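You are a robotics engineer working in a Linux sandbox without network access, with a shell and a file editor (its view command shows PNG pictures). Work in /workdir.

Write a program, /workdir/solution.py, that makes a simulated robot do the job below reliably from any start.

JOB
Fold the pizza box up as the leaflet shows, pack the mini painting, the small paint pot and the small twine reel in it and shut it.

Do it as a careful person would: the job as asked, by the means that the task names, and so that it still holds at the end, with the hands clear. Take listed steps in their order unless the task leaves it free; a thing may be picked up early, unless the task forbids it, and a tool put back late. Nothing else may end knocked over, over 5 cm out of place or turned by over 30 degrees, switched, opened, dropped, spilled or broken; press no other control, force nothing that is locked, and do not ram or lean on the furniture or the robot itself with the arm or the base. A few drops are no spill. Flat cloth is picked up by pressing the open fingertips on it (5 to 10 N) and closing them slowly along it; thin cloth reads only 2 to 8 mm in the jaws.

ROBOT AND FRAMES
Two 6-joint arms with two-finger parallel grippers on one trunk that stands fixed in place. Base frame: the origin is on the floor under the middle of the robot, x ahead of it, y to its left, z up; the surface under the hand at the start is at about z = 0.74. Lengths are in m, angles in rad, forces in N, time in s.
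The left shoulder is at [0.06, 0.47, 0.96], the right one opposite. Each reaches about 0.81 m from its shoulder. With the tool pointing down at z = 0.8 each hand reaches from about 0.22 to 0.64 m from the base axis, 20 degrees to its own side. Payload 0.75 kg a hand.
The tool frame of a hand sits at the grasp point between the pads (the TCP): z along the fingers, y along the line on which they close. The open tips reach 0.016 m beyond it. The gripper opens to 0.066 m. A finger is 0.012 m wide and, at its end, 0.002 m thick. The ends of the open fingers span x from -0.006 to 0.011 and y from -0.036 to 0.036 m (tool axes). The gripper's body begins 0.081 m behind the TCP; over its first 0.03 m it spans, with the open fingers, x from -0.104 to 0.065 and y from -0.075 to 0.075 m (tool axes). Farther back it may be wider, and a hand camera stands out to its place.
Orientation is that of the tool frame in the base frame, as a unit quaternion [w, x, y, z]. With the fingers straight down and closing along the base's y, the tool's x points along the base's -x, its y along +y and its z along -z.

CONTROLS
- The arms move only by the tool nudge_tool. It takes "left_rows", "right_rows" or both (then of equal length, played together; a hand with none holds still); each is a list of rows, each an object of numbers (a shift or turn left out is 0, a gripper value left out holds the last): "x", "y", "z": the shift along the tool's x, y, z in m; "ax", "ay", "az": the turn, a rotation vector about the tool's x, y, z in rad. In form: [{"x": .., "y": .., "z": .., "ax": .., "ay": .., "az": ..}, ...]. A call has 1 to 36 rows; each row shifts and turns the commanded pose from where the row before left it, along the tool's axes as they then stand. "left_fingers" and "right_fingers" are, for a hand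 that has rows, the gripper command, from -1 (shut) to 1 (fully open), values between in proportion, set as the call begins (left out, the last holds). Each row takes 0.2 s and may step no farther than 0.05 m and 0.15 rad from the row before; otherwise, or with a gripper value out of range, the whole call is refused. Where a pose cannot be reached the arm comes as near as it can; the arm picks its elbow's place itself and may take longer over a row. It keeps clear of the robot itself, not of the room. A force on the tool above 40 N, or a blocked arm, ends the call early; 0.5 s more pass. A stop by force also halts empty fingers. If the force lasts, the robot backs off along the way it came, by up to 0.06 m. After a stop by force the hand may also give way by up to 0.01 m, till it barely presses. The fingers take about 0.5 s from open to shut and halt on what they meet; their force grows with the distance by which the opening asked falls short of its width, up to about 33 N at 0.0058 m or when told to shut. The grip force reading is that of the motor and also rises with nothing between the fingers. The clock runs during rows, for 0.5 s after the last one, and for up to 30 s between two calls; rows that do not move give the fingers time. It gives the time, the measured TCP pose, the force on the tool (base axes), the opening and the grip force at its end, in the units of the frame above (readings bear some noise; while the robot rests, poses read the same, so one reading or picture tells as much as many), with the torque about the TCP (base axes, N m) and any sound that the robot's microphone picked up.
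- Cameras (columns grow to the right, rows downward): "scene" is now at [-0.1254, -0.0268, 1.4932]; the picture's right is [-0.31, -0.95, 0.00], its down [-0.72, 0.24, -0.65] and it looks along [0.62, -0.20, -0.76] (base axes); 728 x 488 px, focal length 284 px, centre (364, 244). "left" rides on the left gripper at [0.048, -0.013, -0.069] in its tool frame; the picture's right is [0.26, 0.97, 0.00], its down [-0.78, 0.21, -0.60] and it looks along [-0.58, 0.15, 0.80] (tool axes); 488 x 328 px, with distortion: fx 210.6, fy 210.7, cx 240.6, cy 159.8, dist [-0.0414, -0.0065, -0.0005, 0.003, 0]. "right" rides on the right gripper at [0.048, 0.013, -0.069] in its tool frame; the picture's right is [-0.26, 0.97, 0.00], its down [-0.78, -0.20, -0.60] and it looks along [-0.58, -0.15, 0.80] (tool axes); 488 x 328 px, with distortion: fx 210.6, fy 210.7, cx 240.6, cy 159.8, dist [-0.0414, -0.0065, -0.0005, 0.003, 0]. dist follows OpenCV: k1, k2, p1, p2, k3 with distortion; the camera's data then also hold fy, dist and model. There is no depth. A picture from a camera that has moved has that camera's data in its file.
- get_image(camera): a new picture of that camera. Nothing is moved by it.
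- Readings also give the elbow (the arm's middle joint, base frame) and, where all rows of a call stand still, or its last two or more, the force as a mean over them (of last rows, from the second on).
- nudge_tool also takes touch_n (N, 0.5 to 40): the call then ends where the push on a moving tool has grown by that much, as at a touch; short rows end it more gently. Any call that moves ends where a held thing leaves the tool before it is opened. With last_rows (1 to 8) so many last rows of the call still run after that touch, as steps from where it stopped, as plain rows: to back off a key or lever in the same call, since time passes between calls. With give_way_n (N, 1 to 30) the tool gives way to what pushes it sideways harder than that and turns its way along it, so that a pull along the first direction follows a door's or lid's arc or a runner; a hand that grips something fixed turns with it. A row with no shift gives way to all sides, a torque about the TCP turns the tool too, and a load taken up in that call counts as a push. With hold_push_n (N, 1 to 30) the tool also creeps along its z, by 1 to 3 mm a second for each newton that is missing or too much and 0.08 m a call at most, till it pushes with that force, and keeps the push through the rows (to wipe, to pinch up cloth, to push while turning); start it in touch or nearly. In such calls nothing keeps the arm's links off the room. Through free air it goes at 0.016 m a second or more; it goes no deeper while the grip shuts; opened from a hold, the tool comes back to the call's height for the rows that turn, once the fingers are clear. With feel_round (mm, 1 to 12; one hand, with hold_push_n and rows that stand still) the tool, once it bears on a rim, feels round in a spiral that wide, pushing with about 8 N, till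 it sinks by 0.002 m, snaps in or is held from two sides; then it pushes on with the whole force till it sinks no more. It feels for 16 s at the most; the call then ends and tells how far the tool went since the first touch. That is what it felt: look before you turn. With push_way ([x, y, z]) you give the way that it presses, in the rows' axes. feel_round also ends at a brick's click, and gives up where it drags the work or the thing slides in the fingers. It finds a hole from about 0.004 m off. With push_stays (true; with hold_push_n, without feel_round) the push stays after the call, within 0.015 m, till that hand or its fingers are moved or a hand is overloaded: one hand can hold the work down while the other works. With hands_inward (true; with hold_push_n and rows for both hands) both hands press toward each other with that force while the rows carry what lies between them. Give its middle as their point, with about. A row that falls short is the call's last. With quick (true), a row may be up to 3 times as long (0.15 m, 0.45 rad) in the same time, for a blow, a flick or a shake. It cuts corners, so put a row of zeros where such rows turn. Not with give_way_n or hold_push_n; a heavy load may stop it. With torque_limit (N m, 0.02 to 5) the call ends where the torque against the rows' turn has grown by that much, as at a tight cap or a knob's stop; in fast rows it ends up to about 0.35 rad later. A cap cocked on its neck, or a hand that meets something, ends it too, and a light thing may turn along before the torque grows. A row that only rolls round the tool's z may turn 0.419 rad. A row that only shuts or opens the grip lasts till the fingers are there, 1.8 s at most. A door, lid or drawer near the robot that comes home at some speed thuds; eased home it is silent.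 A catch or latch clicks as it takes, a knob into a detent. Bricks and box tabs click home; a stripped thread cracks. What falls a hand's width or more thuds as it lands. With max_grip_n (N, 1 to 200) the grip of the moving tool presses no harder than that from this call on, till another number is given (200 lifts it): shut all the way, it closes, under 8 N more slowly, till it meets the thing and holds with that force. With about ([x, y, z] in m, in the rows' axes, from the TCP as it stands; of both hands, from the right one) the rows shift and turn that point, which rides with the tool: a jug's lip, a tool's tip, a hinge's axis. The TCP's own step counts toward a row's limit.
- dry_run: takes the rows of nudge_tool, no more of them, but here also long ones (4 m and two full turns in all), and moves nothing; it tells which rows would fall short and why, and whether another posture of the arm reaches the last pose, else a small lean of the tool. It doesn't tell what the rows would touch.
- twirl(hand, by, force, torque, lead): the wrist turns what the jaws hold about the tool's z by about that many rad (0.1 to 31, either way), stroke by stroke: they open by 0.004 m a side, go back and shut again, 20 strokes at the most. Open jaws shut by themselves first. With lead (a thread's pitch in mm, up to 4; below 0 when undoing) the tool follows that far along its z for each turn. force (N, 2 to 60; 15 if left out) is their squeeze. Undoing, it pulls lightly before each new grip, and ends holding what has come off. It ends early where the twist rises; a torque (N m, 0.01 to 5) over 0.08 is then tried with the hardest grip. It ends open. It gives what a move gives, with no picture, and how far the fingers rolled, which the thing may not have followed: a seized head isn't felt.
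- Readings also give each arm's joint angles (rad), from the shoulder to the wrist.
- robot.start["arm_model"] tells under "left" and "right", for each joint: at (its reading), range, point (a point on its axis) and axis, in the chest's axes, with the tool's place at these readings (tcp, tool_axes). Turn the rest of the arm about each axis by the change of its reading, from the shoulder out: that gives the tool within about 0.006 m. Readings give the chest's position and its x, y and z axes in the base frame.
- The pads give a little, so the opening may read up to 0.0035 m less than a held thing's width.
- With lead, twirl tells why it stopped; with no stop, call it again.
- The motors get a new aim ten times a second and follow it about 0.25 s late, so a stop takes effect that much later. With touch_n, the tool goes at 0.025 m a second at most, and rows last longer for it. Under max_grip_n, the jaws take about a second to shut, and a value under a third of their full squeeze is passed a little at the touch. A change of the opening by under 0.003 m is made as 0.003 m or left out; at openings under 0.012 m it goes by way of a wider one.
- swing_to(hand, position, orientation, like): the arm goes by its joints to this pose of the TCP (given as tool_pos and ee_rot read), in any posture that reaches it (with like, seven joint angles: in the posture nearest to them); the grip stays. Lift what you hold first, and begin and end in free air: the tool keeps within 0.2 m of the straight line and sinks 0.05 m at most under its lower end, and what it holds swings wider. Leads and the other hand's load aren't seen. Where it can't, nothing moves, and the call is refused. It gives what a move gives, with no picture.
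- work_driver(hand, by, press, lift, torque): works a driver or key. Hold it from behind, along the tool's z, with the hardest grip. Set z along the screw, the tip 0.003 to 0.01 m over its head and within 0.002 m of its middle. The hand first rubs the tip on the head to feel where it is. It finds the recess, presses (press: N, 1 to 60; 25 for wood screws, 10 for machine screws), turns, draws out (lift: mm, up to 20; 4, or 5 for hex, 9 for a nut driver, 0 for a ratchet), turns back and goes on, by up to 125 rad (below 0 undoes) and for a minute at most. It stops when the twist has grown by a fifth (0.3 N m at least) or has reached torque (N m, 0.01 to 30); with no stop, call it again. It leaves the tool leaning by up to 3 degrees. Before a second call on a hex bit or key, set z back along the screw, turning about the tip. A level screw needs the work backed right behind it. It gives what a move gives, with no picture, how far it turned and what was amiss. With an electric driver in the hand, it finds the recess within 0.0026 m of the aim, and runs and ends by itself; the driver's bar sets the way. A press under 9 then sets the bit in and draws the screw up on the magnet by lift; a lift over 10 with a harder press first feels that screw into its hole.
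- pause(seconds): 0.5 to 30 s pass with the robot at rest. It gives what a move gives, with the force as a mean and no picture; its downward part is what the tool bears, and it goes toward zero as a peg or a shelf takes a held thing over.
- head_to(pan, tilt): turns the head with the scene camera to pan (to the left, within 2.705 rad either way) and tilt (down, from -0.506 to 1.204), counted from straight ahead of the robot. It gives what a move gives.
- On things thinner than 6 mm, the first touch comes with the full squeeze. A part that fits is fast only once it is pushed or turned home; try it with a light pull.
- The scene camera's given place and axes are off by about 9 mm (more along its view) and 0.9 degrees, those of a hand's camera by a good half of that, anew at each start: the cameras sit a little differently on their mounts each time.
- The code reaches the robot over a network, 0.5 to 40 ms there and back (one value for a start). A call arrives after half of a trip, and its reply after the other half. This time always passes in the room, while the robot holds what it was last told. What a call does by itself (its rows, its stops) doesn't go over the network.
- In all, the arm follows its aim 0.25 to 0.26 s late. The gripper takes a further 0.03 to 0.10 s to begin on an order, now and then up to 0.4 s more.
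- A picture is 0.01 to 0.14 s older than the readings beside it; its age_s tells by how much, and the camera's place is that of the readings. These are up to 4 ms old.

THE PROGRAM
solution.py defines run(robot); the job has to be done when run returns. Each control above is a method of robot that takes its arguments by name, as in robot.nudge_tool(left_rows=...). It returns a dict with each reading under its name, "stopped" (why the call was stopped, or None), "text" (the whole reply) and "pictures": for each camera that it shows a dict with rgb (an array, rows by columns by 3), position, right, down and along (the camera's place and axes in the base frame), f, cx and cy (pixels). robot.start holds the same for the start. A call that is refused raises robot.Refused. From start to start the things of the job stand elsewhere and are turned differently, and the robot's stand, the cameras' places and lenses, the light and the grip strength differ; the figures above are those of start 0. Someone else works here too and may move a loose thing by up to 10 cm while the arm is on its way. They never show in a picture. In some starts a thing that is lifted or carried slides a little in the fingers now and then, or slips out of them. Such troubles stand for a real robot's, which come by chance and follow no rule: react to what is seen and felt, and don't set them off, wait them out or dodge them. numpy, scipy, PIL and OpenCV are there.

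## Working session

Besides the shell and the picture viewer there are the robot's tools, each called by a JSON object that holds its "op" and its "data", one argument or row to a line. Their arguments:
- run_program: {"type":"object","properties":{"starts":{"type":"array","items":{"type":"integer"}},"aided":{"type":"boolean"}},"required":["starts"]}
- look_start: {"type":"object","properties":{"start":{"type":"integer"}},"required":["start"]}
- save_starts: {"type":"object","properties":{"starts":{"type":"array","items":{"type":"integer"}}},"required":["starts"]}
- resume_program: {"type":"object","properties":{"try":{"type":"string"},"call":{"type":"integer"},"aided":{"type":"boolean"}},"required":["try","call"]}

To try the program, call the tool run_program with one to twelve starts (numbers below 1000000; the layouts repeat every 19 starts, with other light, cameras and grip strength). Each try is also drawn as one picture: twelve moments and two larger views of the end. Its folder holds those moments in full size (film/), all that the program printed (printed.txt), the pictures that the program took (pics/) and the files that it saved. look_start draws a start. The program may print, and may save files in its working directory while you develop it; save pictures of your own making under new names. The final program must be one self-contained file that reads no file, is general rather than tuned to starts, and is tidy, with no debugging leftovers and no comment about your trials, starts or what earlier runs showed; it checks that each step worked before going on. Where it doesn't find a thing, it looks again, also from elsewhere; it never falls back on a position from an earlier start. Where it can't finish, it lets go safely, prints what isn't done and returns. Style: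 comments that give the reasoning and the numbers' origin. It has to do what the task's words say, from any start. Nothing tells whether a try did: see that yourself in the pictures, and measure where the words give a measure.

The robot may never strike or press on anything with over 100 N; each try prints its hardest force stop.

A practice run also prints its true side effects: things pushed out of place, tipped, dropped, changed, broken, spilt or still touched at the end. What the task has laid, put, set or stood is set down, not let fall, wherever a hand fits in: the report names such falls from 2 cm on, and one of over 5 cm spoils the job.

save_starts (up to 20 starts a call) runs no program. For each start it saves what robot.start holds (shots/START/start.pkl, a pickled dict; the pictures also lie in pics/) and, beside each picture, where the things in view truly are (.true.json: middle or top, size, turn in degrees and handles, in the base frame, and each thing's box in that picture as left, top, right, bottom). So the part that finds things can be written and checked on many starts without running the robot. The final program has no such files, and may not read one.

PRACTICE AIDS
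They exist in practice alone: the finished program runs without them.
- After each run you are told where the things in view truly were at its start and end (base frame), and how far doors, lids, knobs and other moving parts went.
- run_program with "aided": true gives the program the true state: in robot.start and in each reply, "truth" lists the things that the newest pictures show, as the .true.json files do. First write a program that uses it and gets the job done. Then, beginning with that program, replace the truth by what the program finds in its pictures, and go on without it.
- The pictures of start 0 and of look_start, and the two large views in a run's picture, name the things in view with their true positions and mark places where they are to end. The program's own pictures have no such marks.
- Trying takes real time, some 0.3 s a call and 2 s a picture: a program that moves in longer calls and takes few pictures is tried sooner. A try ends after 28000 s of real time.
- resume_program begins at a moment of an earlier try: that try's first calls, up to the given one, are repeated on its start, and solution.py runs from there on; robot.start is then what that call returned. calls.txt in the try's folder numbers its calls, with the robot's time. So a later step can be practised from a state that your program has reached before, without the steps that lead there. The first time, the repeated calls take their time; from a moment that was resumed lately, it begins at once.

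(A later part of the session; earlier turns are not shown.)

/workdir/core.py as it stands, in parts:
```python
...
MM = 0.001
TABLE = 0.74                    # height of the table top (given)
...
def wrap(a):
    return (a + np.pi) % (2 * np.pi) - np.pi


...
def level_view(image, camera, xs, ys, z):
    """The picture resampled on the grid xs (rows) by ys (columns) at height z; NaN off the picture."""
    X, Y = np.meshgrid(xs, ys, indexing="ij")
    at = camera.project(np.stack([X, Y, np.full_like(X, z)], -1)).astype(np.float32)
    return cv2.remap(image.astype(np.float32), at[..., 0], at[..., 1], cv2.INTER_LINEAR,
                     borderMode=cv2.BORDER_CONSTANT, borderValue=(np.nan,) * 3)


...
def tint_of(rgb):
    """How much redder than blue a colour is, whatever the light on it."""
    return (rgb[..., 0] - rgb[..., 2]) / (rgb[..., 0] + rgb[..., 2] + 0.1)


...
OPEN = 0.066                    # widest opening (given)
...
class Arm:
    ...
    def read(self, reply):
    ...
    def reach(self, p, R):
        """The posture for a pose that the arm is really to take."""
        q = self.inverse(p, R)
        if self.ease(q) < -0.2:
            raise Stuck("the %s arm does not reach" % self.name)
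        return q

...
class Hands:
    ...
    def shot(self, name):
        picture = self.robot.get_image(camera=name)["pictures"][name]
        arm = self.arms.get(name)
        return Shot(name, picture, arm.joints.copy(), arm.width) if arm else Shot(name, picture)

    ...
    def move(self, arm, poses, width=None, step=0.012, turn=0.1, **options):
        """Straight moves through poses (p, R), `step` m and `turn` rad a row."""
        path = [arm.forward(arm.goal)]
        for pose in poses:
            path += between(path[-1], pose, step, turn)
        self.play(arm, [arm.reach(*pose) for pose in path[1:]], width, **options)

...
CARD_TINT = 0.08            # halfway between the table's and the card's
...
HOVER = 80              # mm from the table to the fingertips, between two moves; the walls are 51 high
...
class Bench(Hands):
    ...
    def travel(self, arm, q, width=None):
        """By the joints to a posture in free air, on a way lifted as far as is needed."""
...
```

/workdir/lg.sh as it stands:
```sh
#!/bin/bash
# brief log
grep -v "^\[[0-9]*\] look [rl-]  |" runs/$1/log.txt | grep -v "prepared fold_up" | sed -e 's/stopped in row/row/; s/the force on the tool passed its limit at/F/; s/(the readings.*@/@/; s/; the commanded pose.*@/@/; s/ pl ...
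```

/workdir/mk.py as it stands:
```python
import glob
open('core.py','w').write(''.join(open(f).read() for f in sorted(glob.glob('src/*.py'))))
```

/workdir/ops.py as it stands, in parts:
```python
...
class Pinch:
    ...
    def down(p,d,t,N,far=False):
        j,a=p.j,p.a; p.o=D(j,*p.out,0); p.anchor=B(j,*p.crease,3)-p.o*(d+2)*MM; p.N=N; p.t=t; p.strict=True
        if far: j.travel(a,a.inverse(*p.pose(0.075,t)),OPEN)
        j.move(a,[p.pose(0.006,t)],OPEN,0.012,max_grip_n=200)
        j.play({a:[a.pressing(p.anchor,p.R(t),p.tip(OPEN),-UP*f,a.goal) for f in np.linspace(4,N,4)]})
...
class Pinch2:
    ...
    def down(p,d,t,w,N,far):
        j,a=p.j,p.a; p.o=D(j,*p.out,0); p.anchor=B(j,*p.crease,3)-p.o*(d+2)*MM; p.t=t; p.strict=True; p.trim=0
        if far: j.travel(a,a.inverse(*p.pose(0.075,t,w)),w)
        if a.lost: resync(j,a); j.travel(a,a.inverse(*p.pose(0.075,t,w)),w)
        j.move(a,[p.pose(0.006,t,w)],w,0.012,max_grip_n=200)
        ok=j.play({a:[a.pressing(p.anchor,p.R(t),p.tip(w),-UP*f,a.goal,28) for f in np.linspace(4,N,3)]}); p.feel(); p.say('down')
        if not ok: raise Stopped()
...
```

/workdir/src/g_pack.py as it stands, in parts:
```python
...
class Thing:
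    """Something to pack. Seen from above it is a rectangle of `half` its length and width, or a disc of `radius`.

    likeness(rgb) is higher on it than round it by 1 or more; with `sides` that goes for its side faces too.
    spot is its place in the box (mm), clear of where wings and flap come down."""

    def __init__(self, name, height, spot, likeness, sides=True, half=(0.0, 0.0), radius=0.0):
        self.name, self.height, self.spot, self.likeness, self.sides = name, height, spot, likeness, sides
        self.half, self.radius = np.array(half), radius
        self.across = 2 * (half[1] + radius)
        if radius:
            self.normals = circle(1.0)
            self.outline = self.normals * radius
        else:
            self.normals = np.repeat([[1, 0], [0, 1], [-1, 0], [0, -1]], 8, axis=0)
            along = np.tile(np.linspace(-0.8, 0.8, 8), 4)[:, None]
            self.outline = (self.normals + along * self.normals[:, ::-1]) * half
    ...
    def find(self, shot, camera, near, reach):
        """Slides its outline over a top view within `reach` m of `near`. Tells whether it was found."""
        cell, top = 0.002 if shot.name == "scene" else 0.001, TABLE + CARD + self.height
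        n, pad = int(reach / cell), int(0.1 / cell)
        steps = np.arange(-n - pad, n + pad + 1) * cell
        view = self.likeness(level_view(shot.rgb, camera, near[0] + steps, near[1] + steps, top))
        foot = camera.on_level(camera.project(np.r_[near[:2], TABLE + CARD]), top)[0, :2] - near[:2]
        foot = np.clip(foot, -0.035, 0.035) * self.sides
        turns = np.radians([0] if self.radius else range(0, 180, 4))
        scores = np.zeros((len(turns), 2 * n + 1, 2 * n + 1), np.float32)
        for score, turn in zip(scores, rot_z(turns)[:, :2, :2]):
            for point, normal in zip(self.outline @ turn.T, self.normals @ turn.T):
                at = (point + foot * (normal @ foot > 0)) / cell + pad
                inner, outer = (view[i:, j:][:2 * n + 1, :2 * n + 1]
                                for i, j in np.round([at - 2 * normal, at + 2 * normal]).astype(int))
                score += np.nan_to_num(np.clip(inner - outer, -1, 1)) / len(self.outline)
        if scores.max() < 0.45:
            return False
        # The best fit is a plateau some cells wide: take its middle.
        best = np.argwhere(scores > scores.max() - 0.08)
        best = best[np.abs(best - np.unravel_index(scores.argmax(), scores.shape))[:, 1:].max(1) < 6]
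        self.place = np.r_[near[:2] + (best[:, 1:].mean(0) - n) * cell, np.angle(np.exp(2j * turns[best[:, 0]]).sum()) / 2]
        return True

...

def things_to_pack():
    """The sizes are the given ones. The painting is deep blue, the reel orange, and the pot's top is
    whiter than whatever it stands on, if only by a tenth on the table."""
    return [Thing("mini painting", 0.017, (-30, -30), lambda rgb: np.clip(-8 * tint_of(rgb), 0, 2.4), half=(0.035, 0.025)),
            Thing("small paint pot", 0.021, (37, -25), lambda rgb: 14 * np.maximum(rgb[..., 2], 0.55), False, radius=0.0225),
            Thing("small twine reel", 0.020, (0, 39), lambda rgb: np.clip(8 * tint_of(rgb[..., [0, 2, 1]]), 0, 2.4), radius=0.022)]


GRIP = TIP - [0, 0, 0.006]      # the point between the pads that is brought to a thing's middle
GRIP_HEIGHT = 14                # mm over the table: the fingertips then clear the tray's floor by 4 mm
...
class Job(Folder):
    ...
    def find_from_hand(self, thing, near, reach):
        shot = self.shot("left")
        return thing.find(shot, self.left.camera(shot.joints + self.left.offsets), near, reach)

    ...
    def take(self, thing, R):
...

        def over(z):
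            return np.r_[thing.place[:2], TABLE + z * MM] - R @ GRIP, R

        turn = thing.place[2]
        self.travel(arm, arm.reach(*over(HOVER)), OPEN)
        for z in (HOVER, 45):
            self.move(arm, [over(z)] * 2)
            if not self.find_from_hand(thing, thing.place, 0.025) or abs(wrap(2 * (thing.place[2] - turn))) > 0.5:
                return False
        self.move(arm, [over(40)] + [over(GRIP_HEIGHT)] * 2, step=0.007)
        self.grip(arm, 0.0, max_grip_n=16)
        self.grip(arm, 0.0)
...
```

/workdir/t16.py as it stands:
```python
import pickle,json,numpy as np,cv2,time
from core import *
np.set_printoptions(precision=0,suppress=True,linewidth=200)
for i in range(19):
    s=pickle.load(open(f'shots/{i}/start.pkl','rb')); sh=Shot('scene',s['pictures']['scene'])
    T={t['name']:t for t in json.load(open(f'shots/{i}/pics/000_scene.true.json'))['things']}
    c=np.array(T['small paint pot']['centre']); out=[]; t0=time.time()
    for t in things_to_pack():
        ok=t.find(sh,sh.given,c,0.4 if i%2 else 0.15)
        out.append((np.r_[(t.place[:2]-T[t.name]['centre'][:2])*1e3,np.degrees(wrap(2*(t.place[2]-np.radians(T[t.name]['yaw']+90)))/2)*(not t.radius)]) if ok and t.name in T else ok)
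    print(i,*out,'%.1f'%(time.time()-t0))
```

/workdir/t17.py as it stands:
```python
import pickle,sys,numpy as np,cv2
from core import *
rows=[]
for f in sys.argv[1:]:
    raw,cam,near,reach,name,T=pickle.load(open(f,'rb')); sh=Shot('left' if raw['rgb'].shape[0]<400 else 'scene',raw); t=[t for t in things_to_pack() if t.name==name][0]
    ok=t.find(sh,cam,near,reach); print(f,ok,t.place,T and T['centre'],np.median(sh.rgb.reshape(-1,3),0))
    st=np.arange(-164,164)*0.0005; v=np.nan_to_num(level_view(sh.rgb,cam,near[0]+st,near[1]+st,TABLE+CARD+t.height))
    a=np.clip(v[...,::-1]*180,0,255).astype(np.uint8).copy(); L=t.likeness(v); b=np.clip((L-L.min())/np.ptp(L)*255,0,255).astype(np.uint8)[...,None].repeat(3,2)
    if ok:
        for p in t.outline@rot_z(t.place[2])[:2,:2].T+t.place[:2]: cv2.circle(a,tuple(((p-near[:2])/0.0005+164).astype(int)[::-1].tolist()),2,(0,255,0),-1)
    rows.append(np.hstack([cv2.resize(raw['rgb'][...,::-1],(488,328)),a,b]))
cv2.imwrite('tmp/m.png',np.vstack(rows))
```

View /workdir/tmp/m.png

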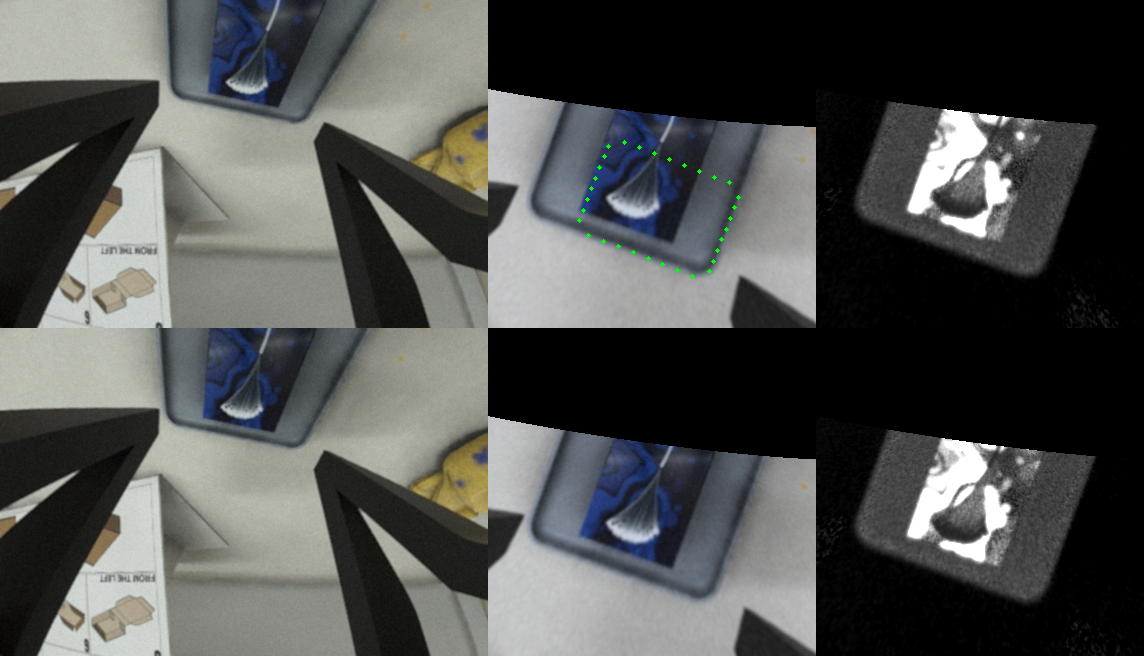

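```bash
cd /workdir; python3 - <<'EOF'
s=open('src/g_pack.py').read()
s=s.replace('''    likeness(rgb) is higher on it than round it by 1 or more; with `sides` that goes for its side faces too.
    spot is its place in the box (mm), clear of where wings and flap come down."""

    def __init__(self, name, height, spot, likeness, sides=True, half=(0.0, 0.0), radius=0.0):
        self.name, self.height, self.spot, self.likeness, self.sides = name, height, spot, likeness, sides
''','''    looks(rgb) gives where its colour shows, and a measure that is higher on it than round it by 1 or
    more; with `sides` that goes for its side faces too. spot is its place in the box (mm)."""

    def __init__(self, name, height, spot, looks, sides=True, half=(0.0, 0.0), radius=0.0):
        self.name, self.height, self.spot, self.looks, self.sides = name, height, spot, looks, sides
''')
s=s.replace('''        view = self.likeness(level_view(shot.rgb, camera, near[0] + steps, near[1] + steps, top))
''','''        coloured, view = self.looks(level_view(shot.rgb, camera, near[0] + steps, near[1] + steps, top))
''')
s=s.replace('''        if scores.max() < 0.45:
''','''        scores *= cv2.blur(coloured.astype(np.float32), (int(0.036 / cell),) * 2)[pad:-pad, pad:-pad] > 0.2
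        if scores.max() < 0.45:
''')
a=s.index('def things_to_pack'); b=s.index('GRIP = ')
s=s[:a]+'''def dark_blue(rgb):
    """Half of the painting is as grey as the tray, but less than half as light."""
    tint = tint_of(rgb)
    return tint < -0.16, np.clip(8 * (0.45 - rgb[..., 0]), 0, 1.3) * (tint < 0.03)


def white(rgb):
    """The pot's top is whiter than whatever it stands on, if only by a tenth on the table."""
    return (rgb[..., 2] > 0.8) & (tint_of(rgb) < CARD_TINT), 14 * np.maximum(rgb[..., 2], 0.55)


def orange(rgb):
    redder = tint_of(rgb[..., [0, 2, 1]])       # than green: the reel 0.35, card 0.06
    return redder > 0.2, np.clip(8 * redder, 0, 2.4)


def things_to_pack():
    """The spots leave room for the fingers between the things, and for wings and flap round them."""
    return [Thing("mini painting", 0.017, (-30, -30), dark_blue, half=(0.035, 0.025)),
            Thing("small paint pot", 0.021, (37, -25), white, sides=False, radius=0.0225),
            Thing("small twine reel", 0.020, (0, 39), orange, radius=0.022)]


'''+s[b:]
s=s.replace('''        def over(z):
            return np.r_[thing.place[:2], TABLE + z * MM] - R @ GRIP, R

        turn = thing.place[2]
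        self.travel(arm, arm.reach(*over(HOVER)), OPEN)
        for z in (HOVER, 45):
            self.move(arm, [over(z)] * 2)
            if not self.find_from_hand(thing, thing.place, 0.025) or abs(wrap(2 * (thing.place[2] - turn))) > 0.5:
                return False
        self.move(arm, [over(40)] + [over(GRIP_HEIGHT)] * 2, step=0.007)
''','''        def over(z, back=0.0):
            """Drawn `back` along the fingers, the hand has the thing in its camera's view."""
            return np.r_[thing.place[:2], TABLE + z * MM] - R @ (GRIP + [0, 0, back / -R[2, 2]]), R

        turn = thing.place[2]
        self.travel(arm, arm.reach(*over(HOVER)), OPEN)
        for z, back in ((GRIP_HEIGHT + 15, 0.05), (GRIP_HEIGHT + 10, 0.025)):
            self.move(arm, [over(z, back)] * 2)
            if not self.find_from_hand(thing, thing.place, 0.025) or abs(wrap(2 * (thing.place[2] - turn))) > 0.5:
                return False
        self.move(arm, [over(GRIP_HEIGHT, 0.025)] + [over(GRIP_HEIGHT)] * 2, step=0.007)
''')
open('src/g_pack.py','w').write(s)
EOF
sed -i 's/L=t.likeness(v)/L=t.looks(v)[1]/' t17.py; python3 mk.py; python3 t16.py; python3 t17.py runs/099_start18/find_07*.pkl
```

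```text
0 [18. 19. -1.] [15. 18.  0.] [15. 17.  0.] 0.1
1 [-21.  -2.   2.] [-20.  -5.   0.] [-15.  -6.   0.] 0.6
2 [18. -2.  1.] [18. -4. -0.] [18. -4. -0.] 0.1
3 [0. 1. 1.] [ 0. -0. -0.] [ 0. -1. -0.] 0.6
4 [ 8. 12.  1.] [ 6. 10. -0.] [ 8.  9. -0.] 0.1
5 [ -5. -14.  -2.] [ -8. -14.   0.] [ -9. -14.   0.] 0.6
6 [16.  0.  2.] [17.  3.  0.] [20.  4.  0.] 0.1
7 [ 8. 19.  2.] [ 6. 17. -0.] [ 7. 16. -0.] 0.6
8 [-2.  4.  1.] [-2.  2.  0.] [1. 4. 0.] 0.1
9 [20. 23. -1.] [22. 22. -0.] [26. 23. -0.] 0.6
10 [-14. -13.   0.] [-18. -14.   0.] [-20. -13.   0.] 0.1
11 [17.  6.  0.] [16.  5. -0.] [17.  5. -0.] 0.6
12 [-21.   1.   1.] [-19.  -3.   0.] [-14.  -2.   0.] 0.1
13 [13.  5.  2.] [13.  6. -0.] [15.  7. -0.] 0.6
14 [-2. 10. -1.] [-3. 10. -0.] [-2. 11. -0.] 0.1
15 [-2. 14.  1.] [-3. 13. -0.] [-3. 14. -0.] 0.7
16 [ 7. -8. -1.] [  8. -10.   0.] [ 11. -10.   0.] 0.1
17 [ 2. -8. -0.] [ 1. -8.  0.] [ 3. -8.  0.] 0.6
18 [19.  8.  0.] [16.  9.  0.] [14.  9.  0.] 0.1
runs/099_start18/find_0781.pkl True [0.55591667 0.09904167 1.25663706] [0.53, 0.095, 0.752] [0.7777778  0.76878613 0.7654321 ]
runs/099_start18/find_0791.pkl True [ 0.53399854  0.09479605 -0.36459171] [0.53, 0.095, 0.752] [0.7777778  0.7732558  0.77018636]
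```

{"op": "resume_program", "data": {
  "try": "096_start18",
  "call": 773,
  "aided": true
}}

```text
start 18: the program ran to its end; ended at 1339 s after 121 calls; force stops 0; side effects: none; picture: runs/100_start18/film.png
truly, at the start (base frame, m): pizza box middle [0.5, -0.242, 0.741], turned 178.0 degrees; mini painting middle [0.53, 0.095, 0.752], turned -110.0 degrees; pizza box inside top [0.5, -0.244, 0.743], turned 178.0 degrees; small paint pot middle [0.445, 0.125, 0.754], turned -110.0 degrees; small twine reel middle [0.372, 0.152, 0.754], turned -110.0 degrees; pizza box right side middle [0.384, -0.237, 0.741], turned to 0.0 degrees (shut 90.0, open 0.0); pizza box right front ear middle [0.39, -0.115, 0.741], turned to -0.0 degrees (shut 90.0, open 0.0); pizza box front wall middle [0.505, -0.121, 0.741], turned to -0.0 degrees (shut 90.0, open 0.0); pizza box right back ear middle [0.38, -0.357, 0.741], turned to 0.0 degrees (shut 90.0, open 0.0); pizza box wall top middle [0.506, -0.094, 0.741], turned to -0.0 degrees (shut 90.0, open 0.0); pizza box back wall middle [0.495, -0.363, 0.741], turned to -0.0 degrees (shut 90.0, open 0.0); pizza box inner wall middle [0.507, -0.067, 0.741], turned to 0.0 degrees (shut 90.0, open 0.0); kit tray middle [0.454, 0.122, 0.745], turned -110.0 degrees; pizza box left side middle [0.615, -0.247, 0.741], turned to 0.0 degrees (shut 90.0, open 0.0); pizza box left front ear middle [0.62, -0.124, 0.741], turned to -0.0 degrees (shut 90.0, open 0.0); pizza box left back ear middle [0.61, -0.367, 0.741], turned to 0.0 degrees (shut 90.0, open 0.0)
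truly, at the end (base frame, m): pizza box middle [0.335, -0.16, 0.741], turned 171.0 degrees; mini painting middle [0.304, -0.177, 0.751], turned 172.0 degrees; pizza box inside top [0.335, -0.161, 0.743], turned 171.0 degrees; small paint pot middle [0.367, -0.193, 0.753], turned 1.0 degrees; small twine reel middle [0.345, -0.118, 0.753], turned 106.0 degrees; pizza box back wall middle [0.32, -0.256, 0.766], turned to 87.5 degrees (shut 90.0, open 0.0); pizza box left back ear middle [0.385, -0.262, 0.766], turned to 89.6 degrees (shut 90.0, open 0.0); pizza box right back ear middle [0.257, -0.242, 0.766], turned to 89.6 degrees (shut 90.0, open 0.0)
truly, parts that move: pizza box right side turns from 90 (shut) to 0 (open) degrees: 0 at the start, 0 to 89.6 on the way, 89.6 at the end; pizza box right front ear turns from 90 (shut) to 0 (open) degrees: -0 at the start, -0 to 89.6 on the way, 89.6 at the end; pizza box front wall turns from 90 (shut) to 0 (open) degrees: -0 at the start, -0 to 89.5 on the way, 89.5 at the end; pizza box right back ear turns from 90 (shut) to 0 (open) degrees: 0 at the start, 0 to 93.1 on the way, 89.6 at the end; pizza box wall top turns from 90 (shut) to 0 (open) degrees: -0 at the start, -0 to 80.2 on the way, 80.2 at the end; pizza box back wall turns from 90 (shut) to 0 (open) degrees: -0 at the start, -0 to 90.6 on the way, 87.5 at the end; pizza box inner wall turns from 90 (shut) to 0 (open) degrees: 0 at the start, 0 to 98.9 on the way, 98.9 at the end; pizza box left side turns from 90 (shut) to 0 (open) degrees: 0 at the start, 0 to 89.6 on the way, 89.6 at the end
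CHECKPOINT lid call 893 t=1337 real 106 cpu 13
[894] end fS=89 nS=89 nFE=90 fBE=90 nBE=90 F=90 T=80 I=99 B=88 L=8 fW=86 nW=88 P=43 [ 335. -160.   -9.]
```

```bash
cd /workdir; ./lg.sh 100_start18 220 | head -50
```

```text
from 096_start18/ck_back
[775] look - fBE=97(+5) | at [355. -62. -4.] share 0.88
[778] plan mini painting take turn -20 lean 16 put turn -90 lean 16
[781] find painting left [534. 95. -20.] turn -0
[783] find painting left [539. 93. -20.] turn -0
[790] look l fBE=98(+5) | at [355. -62. -4.] share 0.85
[793] let go mini painting fallen False w 49.3 at [-28.9 -29.1 13.3] F [-2.8, 5.9, 8.6]
[797] look - fBE=97(+5) | at [354. -62. -4.] share 0.88
[798] find painting scene NONE [0.323, -0.081, 0.751] 
[800] find painting scene NONE [0.323, -0.081, 0.751] 
[802] find painting left NONE [0.323, -0.081, 0.751] 
[804] find painting left NONE [0.323, -0.081, 0.751] 
[806] find painting left [323. -82. 86.] turn 0
[808] plan small paint pot take turn -135 lean 32 put turn -15 lean 32
[811] find pot left [446. 122. 0.] 
[813] find pot left [446. 122. 0.] 
[823] let go small paint pot fallen False w 43.2 at [ 38.4 -26.4 10.3] F [-4.5, 12.0, 4.6]
[827] look - fBE=98(+6) | at [354. -63. -4.] share 0.88
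[830] plan small twine reel take turn 30 lean 8 put turn -105 lean 8
[833] find reel left [378. 155. 0.] 
[835] find reel left [379. 155. 0.] 
[842] look l fBE=98(+6) | at [354. -63. -4.] share 0.85
[845] let go small twine reel fallen False w 42.8 at [ 1. 39.2 12.3] F [-4.1, 6.9, 5.4]
[849] look - fBE=98(+6) | at [355. -63. -4.] share 0.88
CHECKPOINT pack call 852 t=1253 real 58 cpu 7
[852] shift clamp [91.6 0. 28. ] from [355. -63. -4.] to [ 336. -172. -8.]
[855] look r fBE=97(+4) | at [355. -63. -4.] share 0.84
[862] look - fBE=97(+5) | at [ 338. -167. -9.] share 0.83
[865] look l fBE=97(+4) | at [ 338. -167. -9.] share 0.84
[870] look r fBE=98(+6) | at [ 338. -167. -9.] share 0.83
[871] prepared shut_lid: 0 rooms [15.3] box 10.9
[893] look - fBE=98(+8)!! nBE=94(+4) B=87 L=96(+88)!! P=88(+45)!! | at [ 339. -160. -9.] share 0.74
CHECKPOINT lid call 893 t=1337 real 106 cpu 13
[894] end fS=89 nS=89 nFE=90 fBE=90 nBE=90 F=90 T=80 I=99 B=88 L=8 fW=86 nW=88 P=43 [ 335. -160. -9.]
```

```bash
cd /workdir; ls; wc -l src/*.py core.py harness.py; cat solution.py; cat mk.py
```

```text
__pycache__
bl.py
bl2.py
core.py
dev.py
harness.py
lg.sh
mk.py
mont.py
old
ops.py
ov.py
pics
ra.py
rig.py
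rl.py
runs
shots
solution.py
src
start0
t1.py
t10.py
t11.py
t12.py
t13.py
t14.py
t15.py
t16.py
t17.py
t2.py
t3.py
t4.py
t5.py
t6.py
t7.py
t8.py
t9.py
tg.py
tk.py
tmp
tr.py
   239 src/a_base.py
   266 src/b_arm.py
   399 src/c_box.py
    86 src/d_room.py
   388 src/e_job.py
   454 src/f_fold.py
   269 src/g_pack.py
  2101 core.py
   197 harness.py
  4399 total
import sys; sys.path.insert(0,'/workdir')
from harness import *
def run(robot): go(robot)
import glob
open('core.py','w').write(''.join(open(f).read() for f in sorted(glob.glob('src/*.py'))))
```

```bash
cd /workdir; cat src/a_base.py src/b_arm.py
```

```text
import collections
import contextlib
import itertools
import re

import cv2
import numpy as np
from scipy.ndimage import map_coordinates
from scipy.spatial.transform import Rotation

MM = 0.001
TABLE = 0.74                    # height of the table top (given)
CARD = 0.003                    # thickness of the card
HANDS = ("left", "right")
UP = np.array([0.0, 0.0, 1.0])


class Stuck(Exception):
    """A step could not be done; the message says which."""


class Stopped(Exception):
    """A move ended early on force."""


class Slipped(Stopped):
    """A move ended early because something left the jaws; the argument is the rest of the move."""


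# ---------------------------------------------------------------- geometry

def unit(v):
    v = np.asarray(v, float)
    return v / (np.linalg.norm(v, axis=-1, keepdims=True) + 1e-12)


def rot(v):
    """Rotation matrix of a rotation vector."""
    return cv2.Rodrigues(np.array(v, float))[0]


def rotvec(R):
    return Rotation.from_matrix(R).as_rotvec()


def turn_in_plane(a, i, j):
    """Rotation matrices, one for each angle in a, that turn axis i toward axis j."""
    R = np.zeros(np.shape(a) + (3, 3))
    R[..., 3 - i - j, 3 - i - j] = 1
    R[..., i, i] = R[..., j, j] = np.cos(a)
    R[..., j, i] = np.sin(a)
    R[..., i, j] = -np.sin(a)
    return R


def rot_z(a):
    return turn_in_plane(a, 0, 1)


def rot_y(a):
    return turn_in_plane(a, 2, 0)


def wrap(a):
    return (a + np.pi) % (2 * np.pi) - np.pi


def sind(a):
    return np.sin(np.radians(a))


def cosd(a):
    return np.cos(np.radians(a))


def tool_axes(along, closing):
    """Orientation of a tool whose fingers point `along` and close on `closing`."""
    z = unit(along)
    y = unit(closing - z * np.dot(closing, z))
    return np.column_stack([np.cross(y, z), y, z])


DOWN = tool_axes(-UP, np.array([0.0, 1.0, 0.0]))


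# ---------------------------------------------------------------- cameras

class Camera:
    """Pinhole camera with lens distortion; R's columns are right, down and along."""

    def __init__(self, R, t, lens):
        self.R, self.t, self.lens = R, t, lens

    @staticmethod
    def of(picture):
        axes = np.array([picture["right"], picture["down"], picture["along"]], float).T
        u, _, vt = np.linalg.svd(axes)
        lens = (picture["f"], picture.get("fy", picture["f"]), picture["cx"], picture["cy"],
                *picture.get("dist", np.zeros(5)))
        return Camera(u @ vt, np.array(picture["position"], float), lens)

    def moved(self, x):
        """The camera shifted by x[:3] and turned by the rotation vector x[3:]."""
        return Camera(rot(x[3:]) @ self.R, self.t + x[:3], self.lens)

    def carried(self, p, R):
        """The camera, given in a frame, as seen from outside that frame (p, R)."""
        return Camera(R @ self.R, p + R @ self.t, self.lens)

    def depth(self, points):
        return (points - self.t) @ self.R[:, 2]

    def project(self, points):
        fx, fy, cx, cy, k1, k2, p1, p2, k3 = self.lens
        q = (np.asarray(points, float) - self.t) @ self.R
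        z = np.maximum(q[..., 2], 1e-3)
        x, y = q[..., 0] / z, q[..., 1] / z
        r2 = np.minimum(x * x + y * y, 3.0)     # beyond this the lens polynomial folds back
        g = 1 + r2 * (k1 + r2 * (k2 + r2 * k3))
        return np.stack([fx * (x * g + 2 * p1 * x * y + p2 * (r2 + 2 * x * x)) + cx,
                         fy * (y * g + 2 * p2 * x * y + p1 * (r2 + 2 * y * y)) + cy], -1)

    def rays(self, pixels):
        fx, fy, cx, cy = self.lens[:4]
        K = np.array([[fx, 0, cx], [0, fy, cy], [0, 0, 1.0]])
        pixels = np.asarray(pixels, float).reshape(-1, 1, 2)
        xy = cv2.undistortPoints(pixels, K, np.array(self.lens[4:], float))[:, 0]
        return np.column_stack([xy, np.ones(len(xy))]) @ self.R.T

    def on_level(self, pixels, z):
        """Where the pixels' rays meet the level plane at height z."""
        d = self.rays(pixels)
        return self.t + d * ((z - self.t[2]) / np.minimum(d[:, 2], -1e-3))[:, None]


def level_view(image, camera, xs, ys, z):
    """The picture resampled on the grid xs (rows) by ys (columns) at height z; NaN off the picture."""
    X, Y = np.meshgrid(xs, ys, indexing="ij")
    at = camera.project(np.stack([X, Y, np.full_like(X, z)], -1)).astype(np.float32)
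    return cv2.remap(image.astype(np.float32), at[..., 0], at[..., 1], cv2.INTER_LINEAR,
                     borderMode=cv2.BORDER_CONSTANT, borderValue=(np.nan,) * 3)


def profiles(image, at, tangent, normal, steps):
    """Image values across edges: one row an edge point, averaged over 3 px along the edge."""
    xy = at[:, None] + normal[:, None] * steps[None, :, None]
    return sum(map_coordinates(image, [xy[..., 1] + k * tangent[:, 1:], xy[..., 0] + k * tangent[:, :1]],
                               order=1, mode="nearest") for k in (-1, 0, 1)) / 3


def peaks(score, steps):
    """Place (to a fraction of a step) and height of each row's highest true peak."""
    inner = score[:, 1:-1]
    is_peak = (inner >= score[:, :-2]) & (inner >= score[:, 2:]) & (score[:, :-2] > 0) & (score[:, 2:] > 0)
    heights = np.where(is_peak, inner, 0)
    i = heights.argmax(1) + 1
    rows = np.arange(len(i))
    a, b, c = score[rows, i - 1], score[rows, i], score[rows, i + 1]
    fraction = np.clip(0.5 * (a - c) / np.minimum(a - 2 * b + c, -1e-9), -1, 1)
    return steps[i] + fraction * (steps[1] - steps[0]), heights[rows, i - 1]


def robust_fit(residuals, start, scale, steps):
    """Gauss-Newton steps with Cauchy weights. residuals(x) gives (measurements, priors)."""
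    x = np.array(start, float)
    for _ in range(steps):
        r, prior = residuals(x)
        weights = np.r_[1 / np.sqrt(1 + (r / scale) ** 2), np.ones(len(prior))]
        now = np.r_[r, prior]
        J = np.column_stack([np.concatenate(residuals(x + d)) - now for d in np.eye(len(x)) * 1e-5]) / 1e-5
        step = np.linalg.lstsq(J * weights[:, None], -now * weights, rcond=None)[0]
        x += step
        if np.abs(step).max() < 2e-5:
            break
    return x


class Shot:
    """A picture, with its colours scaled so that the bare table reads (1, 1, 1)."""

    def __init__(self, name, picture, joints=None, width=None):
        self.name, self.joints, self.width = name, joints, width
        self.given = Camera.of(picture)
        raw = np.asarray(picture["rgb"], np.float32)
        self.rgb = raw / self.table_colour(raw)
        smooth = cv2.GaussianBlur(self.rgb, (0, 0), 0.65)
        self.light = smooth.mean(-1)    # table 1, card 0.8 and less in shade, robot under 0.4
        self.tint = tint_of(smooth)     # card 0.15 to 0.25, table and robot 0, tray -0.08

    def table_colour(self, raw):
        # Of the bright pixels that look onto the work area, the table's are the least brown
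        # ones but for the bluish tray, which is darker.
        rows, cols = np.mgrid[2:raw.shape[0]:6, 2:raw.shape[1]:6].reshape(2, -1)
        spots = self.given.on_level(np.column_stack([cols, rows]), TABLE)
        seen = raw[rows, cols]
        near = (spots[:, 0] > 0.15) & (spots[:, 0] < 0.75) & (np.abs(spots[:, 1] + 0.1) < 0.6)
        seen = seen[near] if near.sum() > 100 else seen
        seen = seen[seen.mean(1) > 0.7 * np.percentile(seen.mean(1), 90)]
        brown = np.log((seen[:, 0] + 1) / (seen[:, 2] + 1))
        return np.median(seen[brown < np.percentile(brown, 10) + 0.12], 0) + 1

    def shows(self, pixels, margin=4):
        rows, cols = self.light.shape
        return ((pixels > margin) & (pixels < np.array([cols, rows]) - 1 - margin)).all(-1)


def tint_of(rgb):
    """How much redder than blue a colour is, whatever the light on it."""
    return (rgb[..., 0] - rgb[..., 2]) / (rgb[..., 0] + rgb[..., 2] + 0.1)


def best_match(votes, xs, ys, shapes):
    """Slides each of shapes {turn: square array} over a top view. Best (x, y, turn) and its score."""
    best = (None, -np.inf)
    for turn, shape in shapes.items():
        score = cv2.filter2D(votes.astype(np.float32), -1, shape.astype(np.float32),
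                             borderType=cv2.BORDER_CONSTANT) / shape[shape > 0].sum()
        i, j = np.unravel_index(score.argmax(), score.shape)
        if score[i, j] > best[1]:
            best = (np.array([xs[i], ys[j], turn]), float(score[i, j]))
    return best


def drawn(polygons, cell, half):
    """The polygons (m, about the middle) filled in on a square top view of 2 half + 1 cells."""
    shape = np.zeros((2 * half + 1,) * 2, np.uint8)
    for corners in polygons:
        corners = np.round((corners[:, 1::-1] / cell + half) * 16).astype(np.int32)
        cv2.fillPoly(shape, [corners], 1, shift=4)
    return shape


def disc(cells):
    return cv2.getStructuringElement(cv2.MORPH_ELLIPSE, (2 * cells + 1,) * 2)


def ringed(shape, cells):
    """1 on the shape and -1 on a ring round it."""
    return 2.0 * shape - cv2.dilate(shape, disc(cells))


# ---------------------------------------------------------------- the arms

# Link lengths and joint ranges, read off robot.start["arm_model"] with all joints turned to 0.
UPPER_ARM = np.array([0.0595, 0.0, 0.3])
FOREARM = 0.3
WRIST_TO_TCP = 0.1997
JOINT_LOW = np.array([-3.054, -1.815, 0.035, -3.054, -1.832, -3.054])
JOINT_HIGH = np.array([3.054, 1.221, 3.106, 3.054, 2.199, 3.054])
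STIFFNESS = np.array([50.0, 290.0, 240.0, 78.0, 45.0, 15.0])   # N m/rad, from pressing on the table
OPEN = 0.066                    # widest opening (given)
TIP = np.array([0.0027, 0.0, 0.017])    # middle of the fingertips in the tool frame

# The three straight edges of a finger's outline in its hand's picture (tool frame, y counted
# from the finger's pad), triangulated from pictures at several openings: the outer edge, the tip
# and the inner edge.
FINGER_EDGES = np.array([[[14.88, 17.51, -20.0], [7.54, 2.41, 15.86]],
                         [[7.54, 0.10, 15.86], [-2.18, 0.10, 15.89]],
                         [[-2.18, 0.10, 15.89], [-14.98, 3.60, -20.0]]]) * MM


def finger_outline(width):
    """Points on both fingers' outlines, their edges' directions and the fingers' sides."""
    points, directions, sides = [], [], []
    for side in (1, -1):
        mirror = np.array([1, side, 1])
        for (a, b), n in zip(FINGER_EDGES, (10, 6, 10)):
            for s in np.linspace(0.15, 0.85, n):
                points.append((a + (b - a) * s) * mirror + [0, side * width / 2, 0])
                directions.append(unit(b - a) * mirror)
                sides.append(side)
    return np.array(points), np.array(directions), np.array(sides)


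class Arm:
    """Kinematics of one arm, with the errors of its readings once they have been measured.

    Joints are counted waist, shoulder, elbow, forearm roll, wrist pitch, tool roll, all
    right-handed (the left arm's readings count its rolls the other way round)."""

    def __init__(self, name, start):
        self.name = name
        self.sign = 1 if name == "right" else -1
        self.shoulder = np.array([0.06, -0.47 * self.sign, 0.96])
        self.offsets = np.zeros(6)      # true joint angles less their readings, where it works now
        self.usual_offsets = np.zeros(6)    # the same on average
        self.mount = np.zeros(6)        # the camera's true place on the hand less the given one
        self.read(start)
        p, R = self.forward(self.joints)
        seen = Camera.of(start["pictures"][name])
        self.given_camera = Camera(R.T @ seen.R, R.T @ (seen.t - p), seen.lens)
        self.aim = self.joints.copy()   # the joint angles last commanded
        self.goal = self.joints.copy()  # the true joint angles last asked for
        self.heading = np.zeros(6)      # the way each joint last turned
        self.lost = False               # after a stop the command is known only roughly

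    def read(self, reply):
        j = reply[self.name + "_joint angles"]
        s = self.sign
        self.joints = np.array([s * j[0], j[1], j[3], s * j[4], j[5], s * j[6]])
        # The position is read five times finer than the joints' rounding gives it: use that.
        missing = np.array(reply[self.name + "_tool_pos"]) - self.forward(self.joints)[0]
        self.joints[:3] += np.linalg.lstsq(self.jacobian(self.joints)[:, :3], missing, rcond=0.05)[0]
        self.width = reply[self.name + "_width"]
        self.squeeze = reply[self.name + "_grip_force"]
        self.force = np.linalg.norm(reply[self.name + "_contact_force"])

    def links(self, q):
        """The turns of upper arm, forearm and hand, and the elbow and wrist; q may be an array of postures."""
        upper = rot_z(q[..., 0]) @ rot_y(q[..., 1])
        fore = upper @ rot_y(q[..., 2]) @ rot_z(q[..., 3])
        elbow = self.shoulder + upper @ UPPER_ARM
        return upper, fore, fore @ rot_y(q[..., 4]) @ rot_z(q[..., 5]), elbow, elbow + fore[..., 2] * FOREARM

    def forward(self, q):
        _, _, hand, _, wrist = self.links(q)
        return wrist + hand[..., 2] * WRIST_TO_TCP, hand

    def frames(self, q):
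        """The tool's pose, and the joints' axes with a point on each."""
        upper, fore, hand, elbow, wrist = self.links(q)
        axes = np.array([UP, upper[:, 1], upper[:, 1], fore[:, 2], fore[:, 1], hand[:, 2]])
        pivots = np.array([self.shoulder, self.shoulder, elbow, wrist, wrist, wrist])
        return wrist + hand[:, 2] * WRIST_TO_TCP, hand, axes, pivots

    def hull(self, q, width):
        """Points on the hand's outside in one or more postures."""
        p, R = self.forward(q)
        return p[..., None, :] + hand_hull(width) @ np.swapaxes(R, -1, -2)

    def jacobian(self, q, point=np.zeros(3)):
        p, R, axes, pivots = self.frames(q)
        return np.cross(axes, p + R @ point - pivots).T

    def inverse(self, p, R):
        """True joint angles (elbow up, wrist bent down) for a tool pose, or for arrays of them.

        Out of reach the elbow comes out bent backward, the more the farther: see ease."""
        w = p - R[..., 2] * WRIST_TO_TCP - self.shoulder
        a, b = np.linalg.norm(UPPER_ARM), FOREARM
        cosine = ((w * w).sum(-1) - a * a - b * b) / (2 * a * b)
        bend = np.arccos(np.clip(cosine, -1, 1)) - np.maximum(cosine - 1, 0)
        crank = np.arctan2(UPPER_ARM[0], UPPER_ARM[2])
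        waist = np.arctan2(w[..., 1], w[..., 0])
        shoulder = (np.arctan2(np.hypot(w[..., 0], w[..., 1]), w[..., 2])
                    - np.arctan2(b * np.sin(bend), a + b * np.cos(bend)) - crank)
        elbow = bend + crank
        M = np.swapaxes(rot_z(waist) @ rot_y(shoulder + elbow), -1, -2) @ R
        return np.stack([waist, shoulder, elbow, np.arctan2(M[..., 1, 2], M[..., 0, 2]),
                         np.arccos(np.clip(M[..., 2, 2], -1, 1)),
                         np.arctan2(M[..., 2, 1], -M[..., 2, 0])], -1)

    def ease(self, q):
        """How far (rad) postures are from the joints' stops, a straight elbow and a straight wrist."""
        q = q - self.offsets
        return np.minimum(np.minimum(q - JOINT_LOW, JOINT_HIGH - q).min(-1),
                          np.minimum(q[..., 2] - 0.45, q[..., 4] - 0.2))

    def reach(self, p, R):
        """The posture for a pose that the arm is really to take."""
        q = self.inverse(p, R)
        if self.ease(q) < -0.2:
            raise Stuck("the %s arm does not reach" % self.name)
        return q

    def pose(self):
        """Where the tool truly is."""
        return self.forward(self.joints + self.offsets)

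    def camera(self, q):
        return self.given_camera.moved(self.mount).carried(*self.forward(q))

    def correct(self, offsets):
        self.goal = self.goal + offsets - self.offsets
        self.offsets = offsets

    def lag(self, q, heading):
        """By how much the command has to lead the joints, as measured over a few hundred moves.

        Friction holds each joint back by a fixed angle; shoulder and elbow also sag and rub
        more the more weight they carry."""
        p, _, _, pivots = self.frames(q)
        out = np.hypot(*(np.array([pivots[2], pivots[3], p]) - self.shoulder)[:, :2].T)
        load = out @ [6.9, 7.8, 3.4]    # N m at the shoulder, from the links' weights
        sag = np.array([0, -0.0028 * load, -0.0053, 0, -0.001, 0])
        rub = np.array([0.0024, 0.0055 + 0.0012 * load, 0.0072, 0.0033, 0.0037, 0.003])
        return sag + rub * heading

    def pressing(self, p, R, point, force, before, most=32):
        """The posture that puts the tool's `point` at p, and the strain that pushes with force.

        The force reading includes the joints' friction, up to 25 N of it, and a call ends at
        40 N. So a hand that bears on something gets only half of its lead for friction, on the
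        way from the posture `before`, and the push is cut to what keeps the reading at `most` N."""
        q = self.reach(p - R @ point, R)
        J = self.jacobian(q, point)
        lead = (self.lag(q, self.new_heading(q - before)) - self.lag(q, 0)) / 2
        read = np.linalg.solve(np.vstack([J, self.frames(q)[2].T]).T, STIFFNESS * lead)[:3]
        shares = np.linspace(1, 0.3, 36)
        fits = np.linalg.norm(shares[:, None] * force + read, axis=1) <= most
        force = force * (shares[fits.argmax()] if fits.any() else shares[-1])
        return q, J.T @ force / STIFFNESS - lead

    def new_heading(self, turn):
        return np.where(np.abs(turn) > 0.0008, np.sign(turn), self.heading)


def finger(side, width):
    """The inner edge of one fingertip, in the tool frame."""
    return TIP + [0, side * width / 2, 0]


def hand_hull(width):
    """Points on the hand's outside (tool frame), from its given size and from side pictures."""
    points = []
    for z, x0, x1, thick in ((16, -2, 8, 2.4), (-2, -9, 11, 10), (-20, -15, 15, 17.5), (-45, -20, 34, 24),
                             (-75, -20, 34, 24)):
        points += [(x, s * (width / MM / 2 + t), z) for x in (x0, x1) for s in (1, -1) for t in (0, thick)]
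    points += itertools.product((-22, 22), (-75, -35, 35, 75), (-81, -111))     # rail
    points += itertools.product((-104, -65), (-25, 25), (-81, -135))            # housing at its back
    points += itertools.product((40, 65), (-25, 25), (-58, -85))                # camera
    points += itertools.product((-32, 32), (-32, 32), (-150, -190, -230))       # wrist
    return np.array(points) * MM


def between(start, end, step=0.02, turn=0.1):
    """Poses along a straight move, at most `step` m and `turn` rad apart, without the first."""
    (p0, R0), (p1, R1) = start, end
    way = rotvec(R1 @ R0.T)
    n = int(max(1, np.ceil(np.linalg.norm(p1 - p0) / step), np.ceil(np.linalg.norm(way) / turn)))
    return [(p0 + (p1 - p0) * i / n, rot(way * i / n) @ R0) for i in range(1, n + 1)]


class Hands:
    """Moves the true tools, by turning wished poses into rows for nudge_tool."""

    def __init__(self, robot):
        self.robot = robot
        self.arms = {name: Arm(name, robot.start) for name in HANDS}
        self.heard = ""

    def note(self, reply):
        for arm in self.arms.values():
            arm.read(reply)
        self.heard += reply["text"]
        return reply

    def shot(self, name):
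        picture = self.robot.get_image(camera=name)["pictures"][name]
        arm = self.arms.get(name)
        return Shot(name, picture, arm.joints.copy(), arm.width) if arm else Shot(name, picture)

    def swing(self, arm, p, R):
        """The one move to an absolute pose: afterwards the commanded pose is known exactly."""
        x, y, z, w = Rotation.from_matrix(R).as_quat()
        q = arm.inverse(p, R)
        like = [arm.sign * q[0], q[1], 0.0, q[2], arm.sign * q[3], q[4], arm.sign * q[5]]
        self.note(self.robot.swing_to(hand=arm.name, position=p.tolist(), orientation=[w, x, y, z],
                                      like=[float(a) for a in like]))
        arm.aim, arm.goal, arm.lost = q, arm.joints + arm.offsets, False

    def rows(self, arm, postures):
        """Rows that take the true joints through the postures, each a q or a (q, strain); and whose each row is."""
        p0, R0 = arm.forward(arm.aim)
        rows, owners = [], []
        for k, q in enumerate(postures):
            q, strain = q if isinstance(q, tuple) else (q, np.zeros(6))
            arm.heading = arm.new_heading(q - arm.goal)
            arm.goal = q
            arm.aim = q + strain - arm.offsets + arm.lag(q, arm.heading)
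            for p, R in between((p0, R0), arm.forward(arm.aim), 0.048, 0.145):
                values = np.r_[R0.T @ (p - p0), rotvec(R0.T @ R)]
                rows.append(dict(zip(("x", "y", "z", "ax", "ay", "az"), values.tolist())))
                owners.append(k)
                p0, R0 = p, R
        return rows, owners

    def play(self, arm, postures, width=None, **options):
        """Takes an arm through true postures; width is an opening set at the start."""
        rows, owners = self.rows(arm, postures)
        if width is not None:
            options[arm.name + "_fingers"] = float(np.clip(2 * width / OPEN - 1, -1, 1))
        for first in range(0, len(rows), 36):
            reply = self.note(self.robot.nudge_tool(**{arm.name + "_rows": rows[first:first + 36]}, **options))
            # What a row falls short by is dropped from the command, and a stop resets both hands'.
            arm.lost |= "out of reach" in reply["text"]
            if reply["stopped"]:
                for each in self.arms.values():
                    each.aim, each.goal = each.joints + each.lag(each.joints, 0), each.joints + each.offsets
                    each.heading, each.lost = np.zeros(6), True
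                if "left the tool" not in reply["stopped"]:
                    raise Stopped(reply["stopped"])
                row = re.search(r"in row (\d+)", reply["stopped"])
                raise Slipped(postures[owners[min(first + int(row[1]), len(rows)) - 1 if row else -1]:])

    def move(self, arm, poses, width=None, step=0.012, turn=0.1, **options):
        """Straight moves through poses (p, R), `step` m and `turn` rad a row."""
        path = [arm.forward(arm.goal)]
        for pose in poses:
            path += between(path[-1], pose, step, turn)
        self.play(arm, [arm.reach(*pose) for pose in path[1:]], width, **options)

    def grip(self, arm, width, **options):
        """Sets the opening and gives the fingers the second that they may need."""
        self.play(arm, [arm.goal] * 3, width, **options)
```

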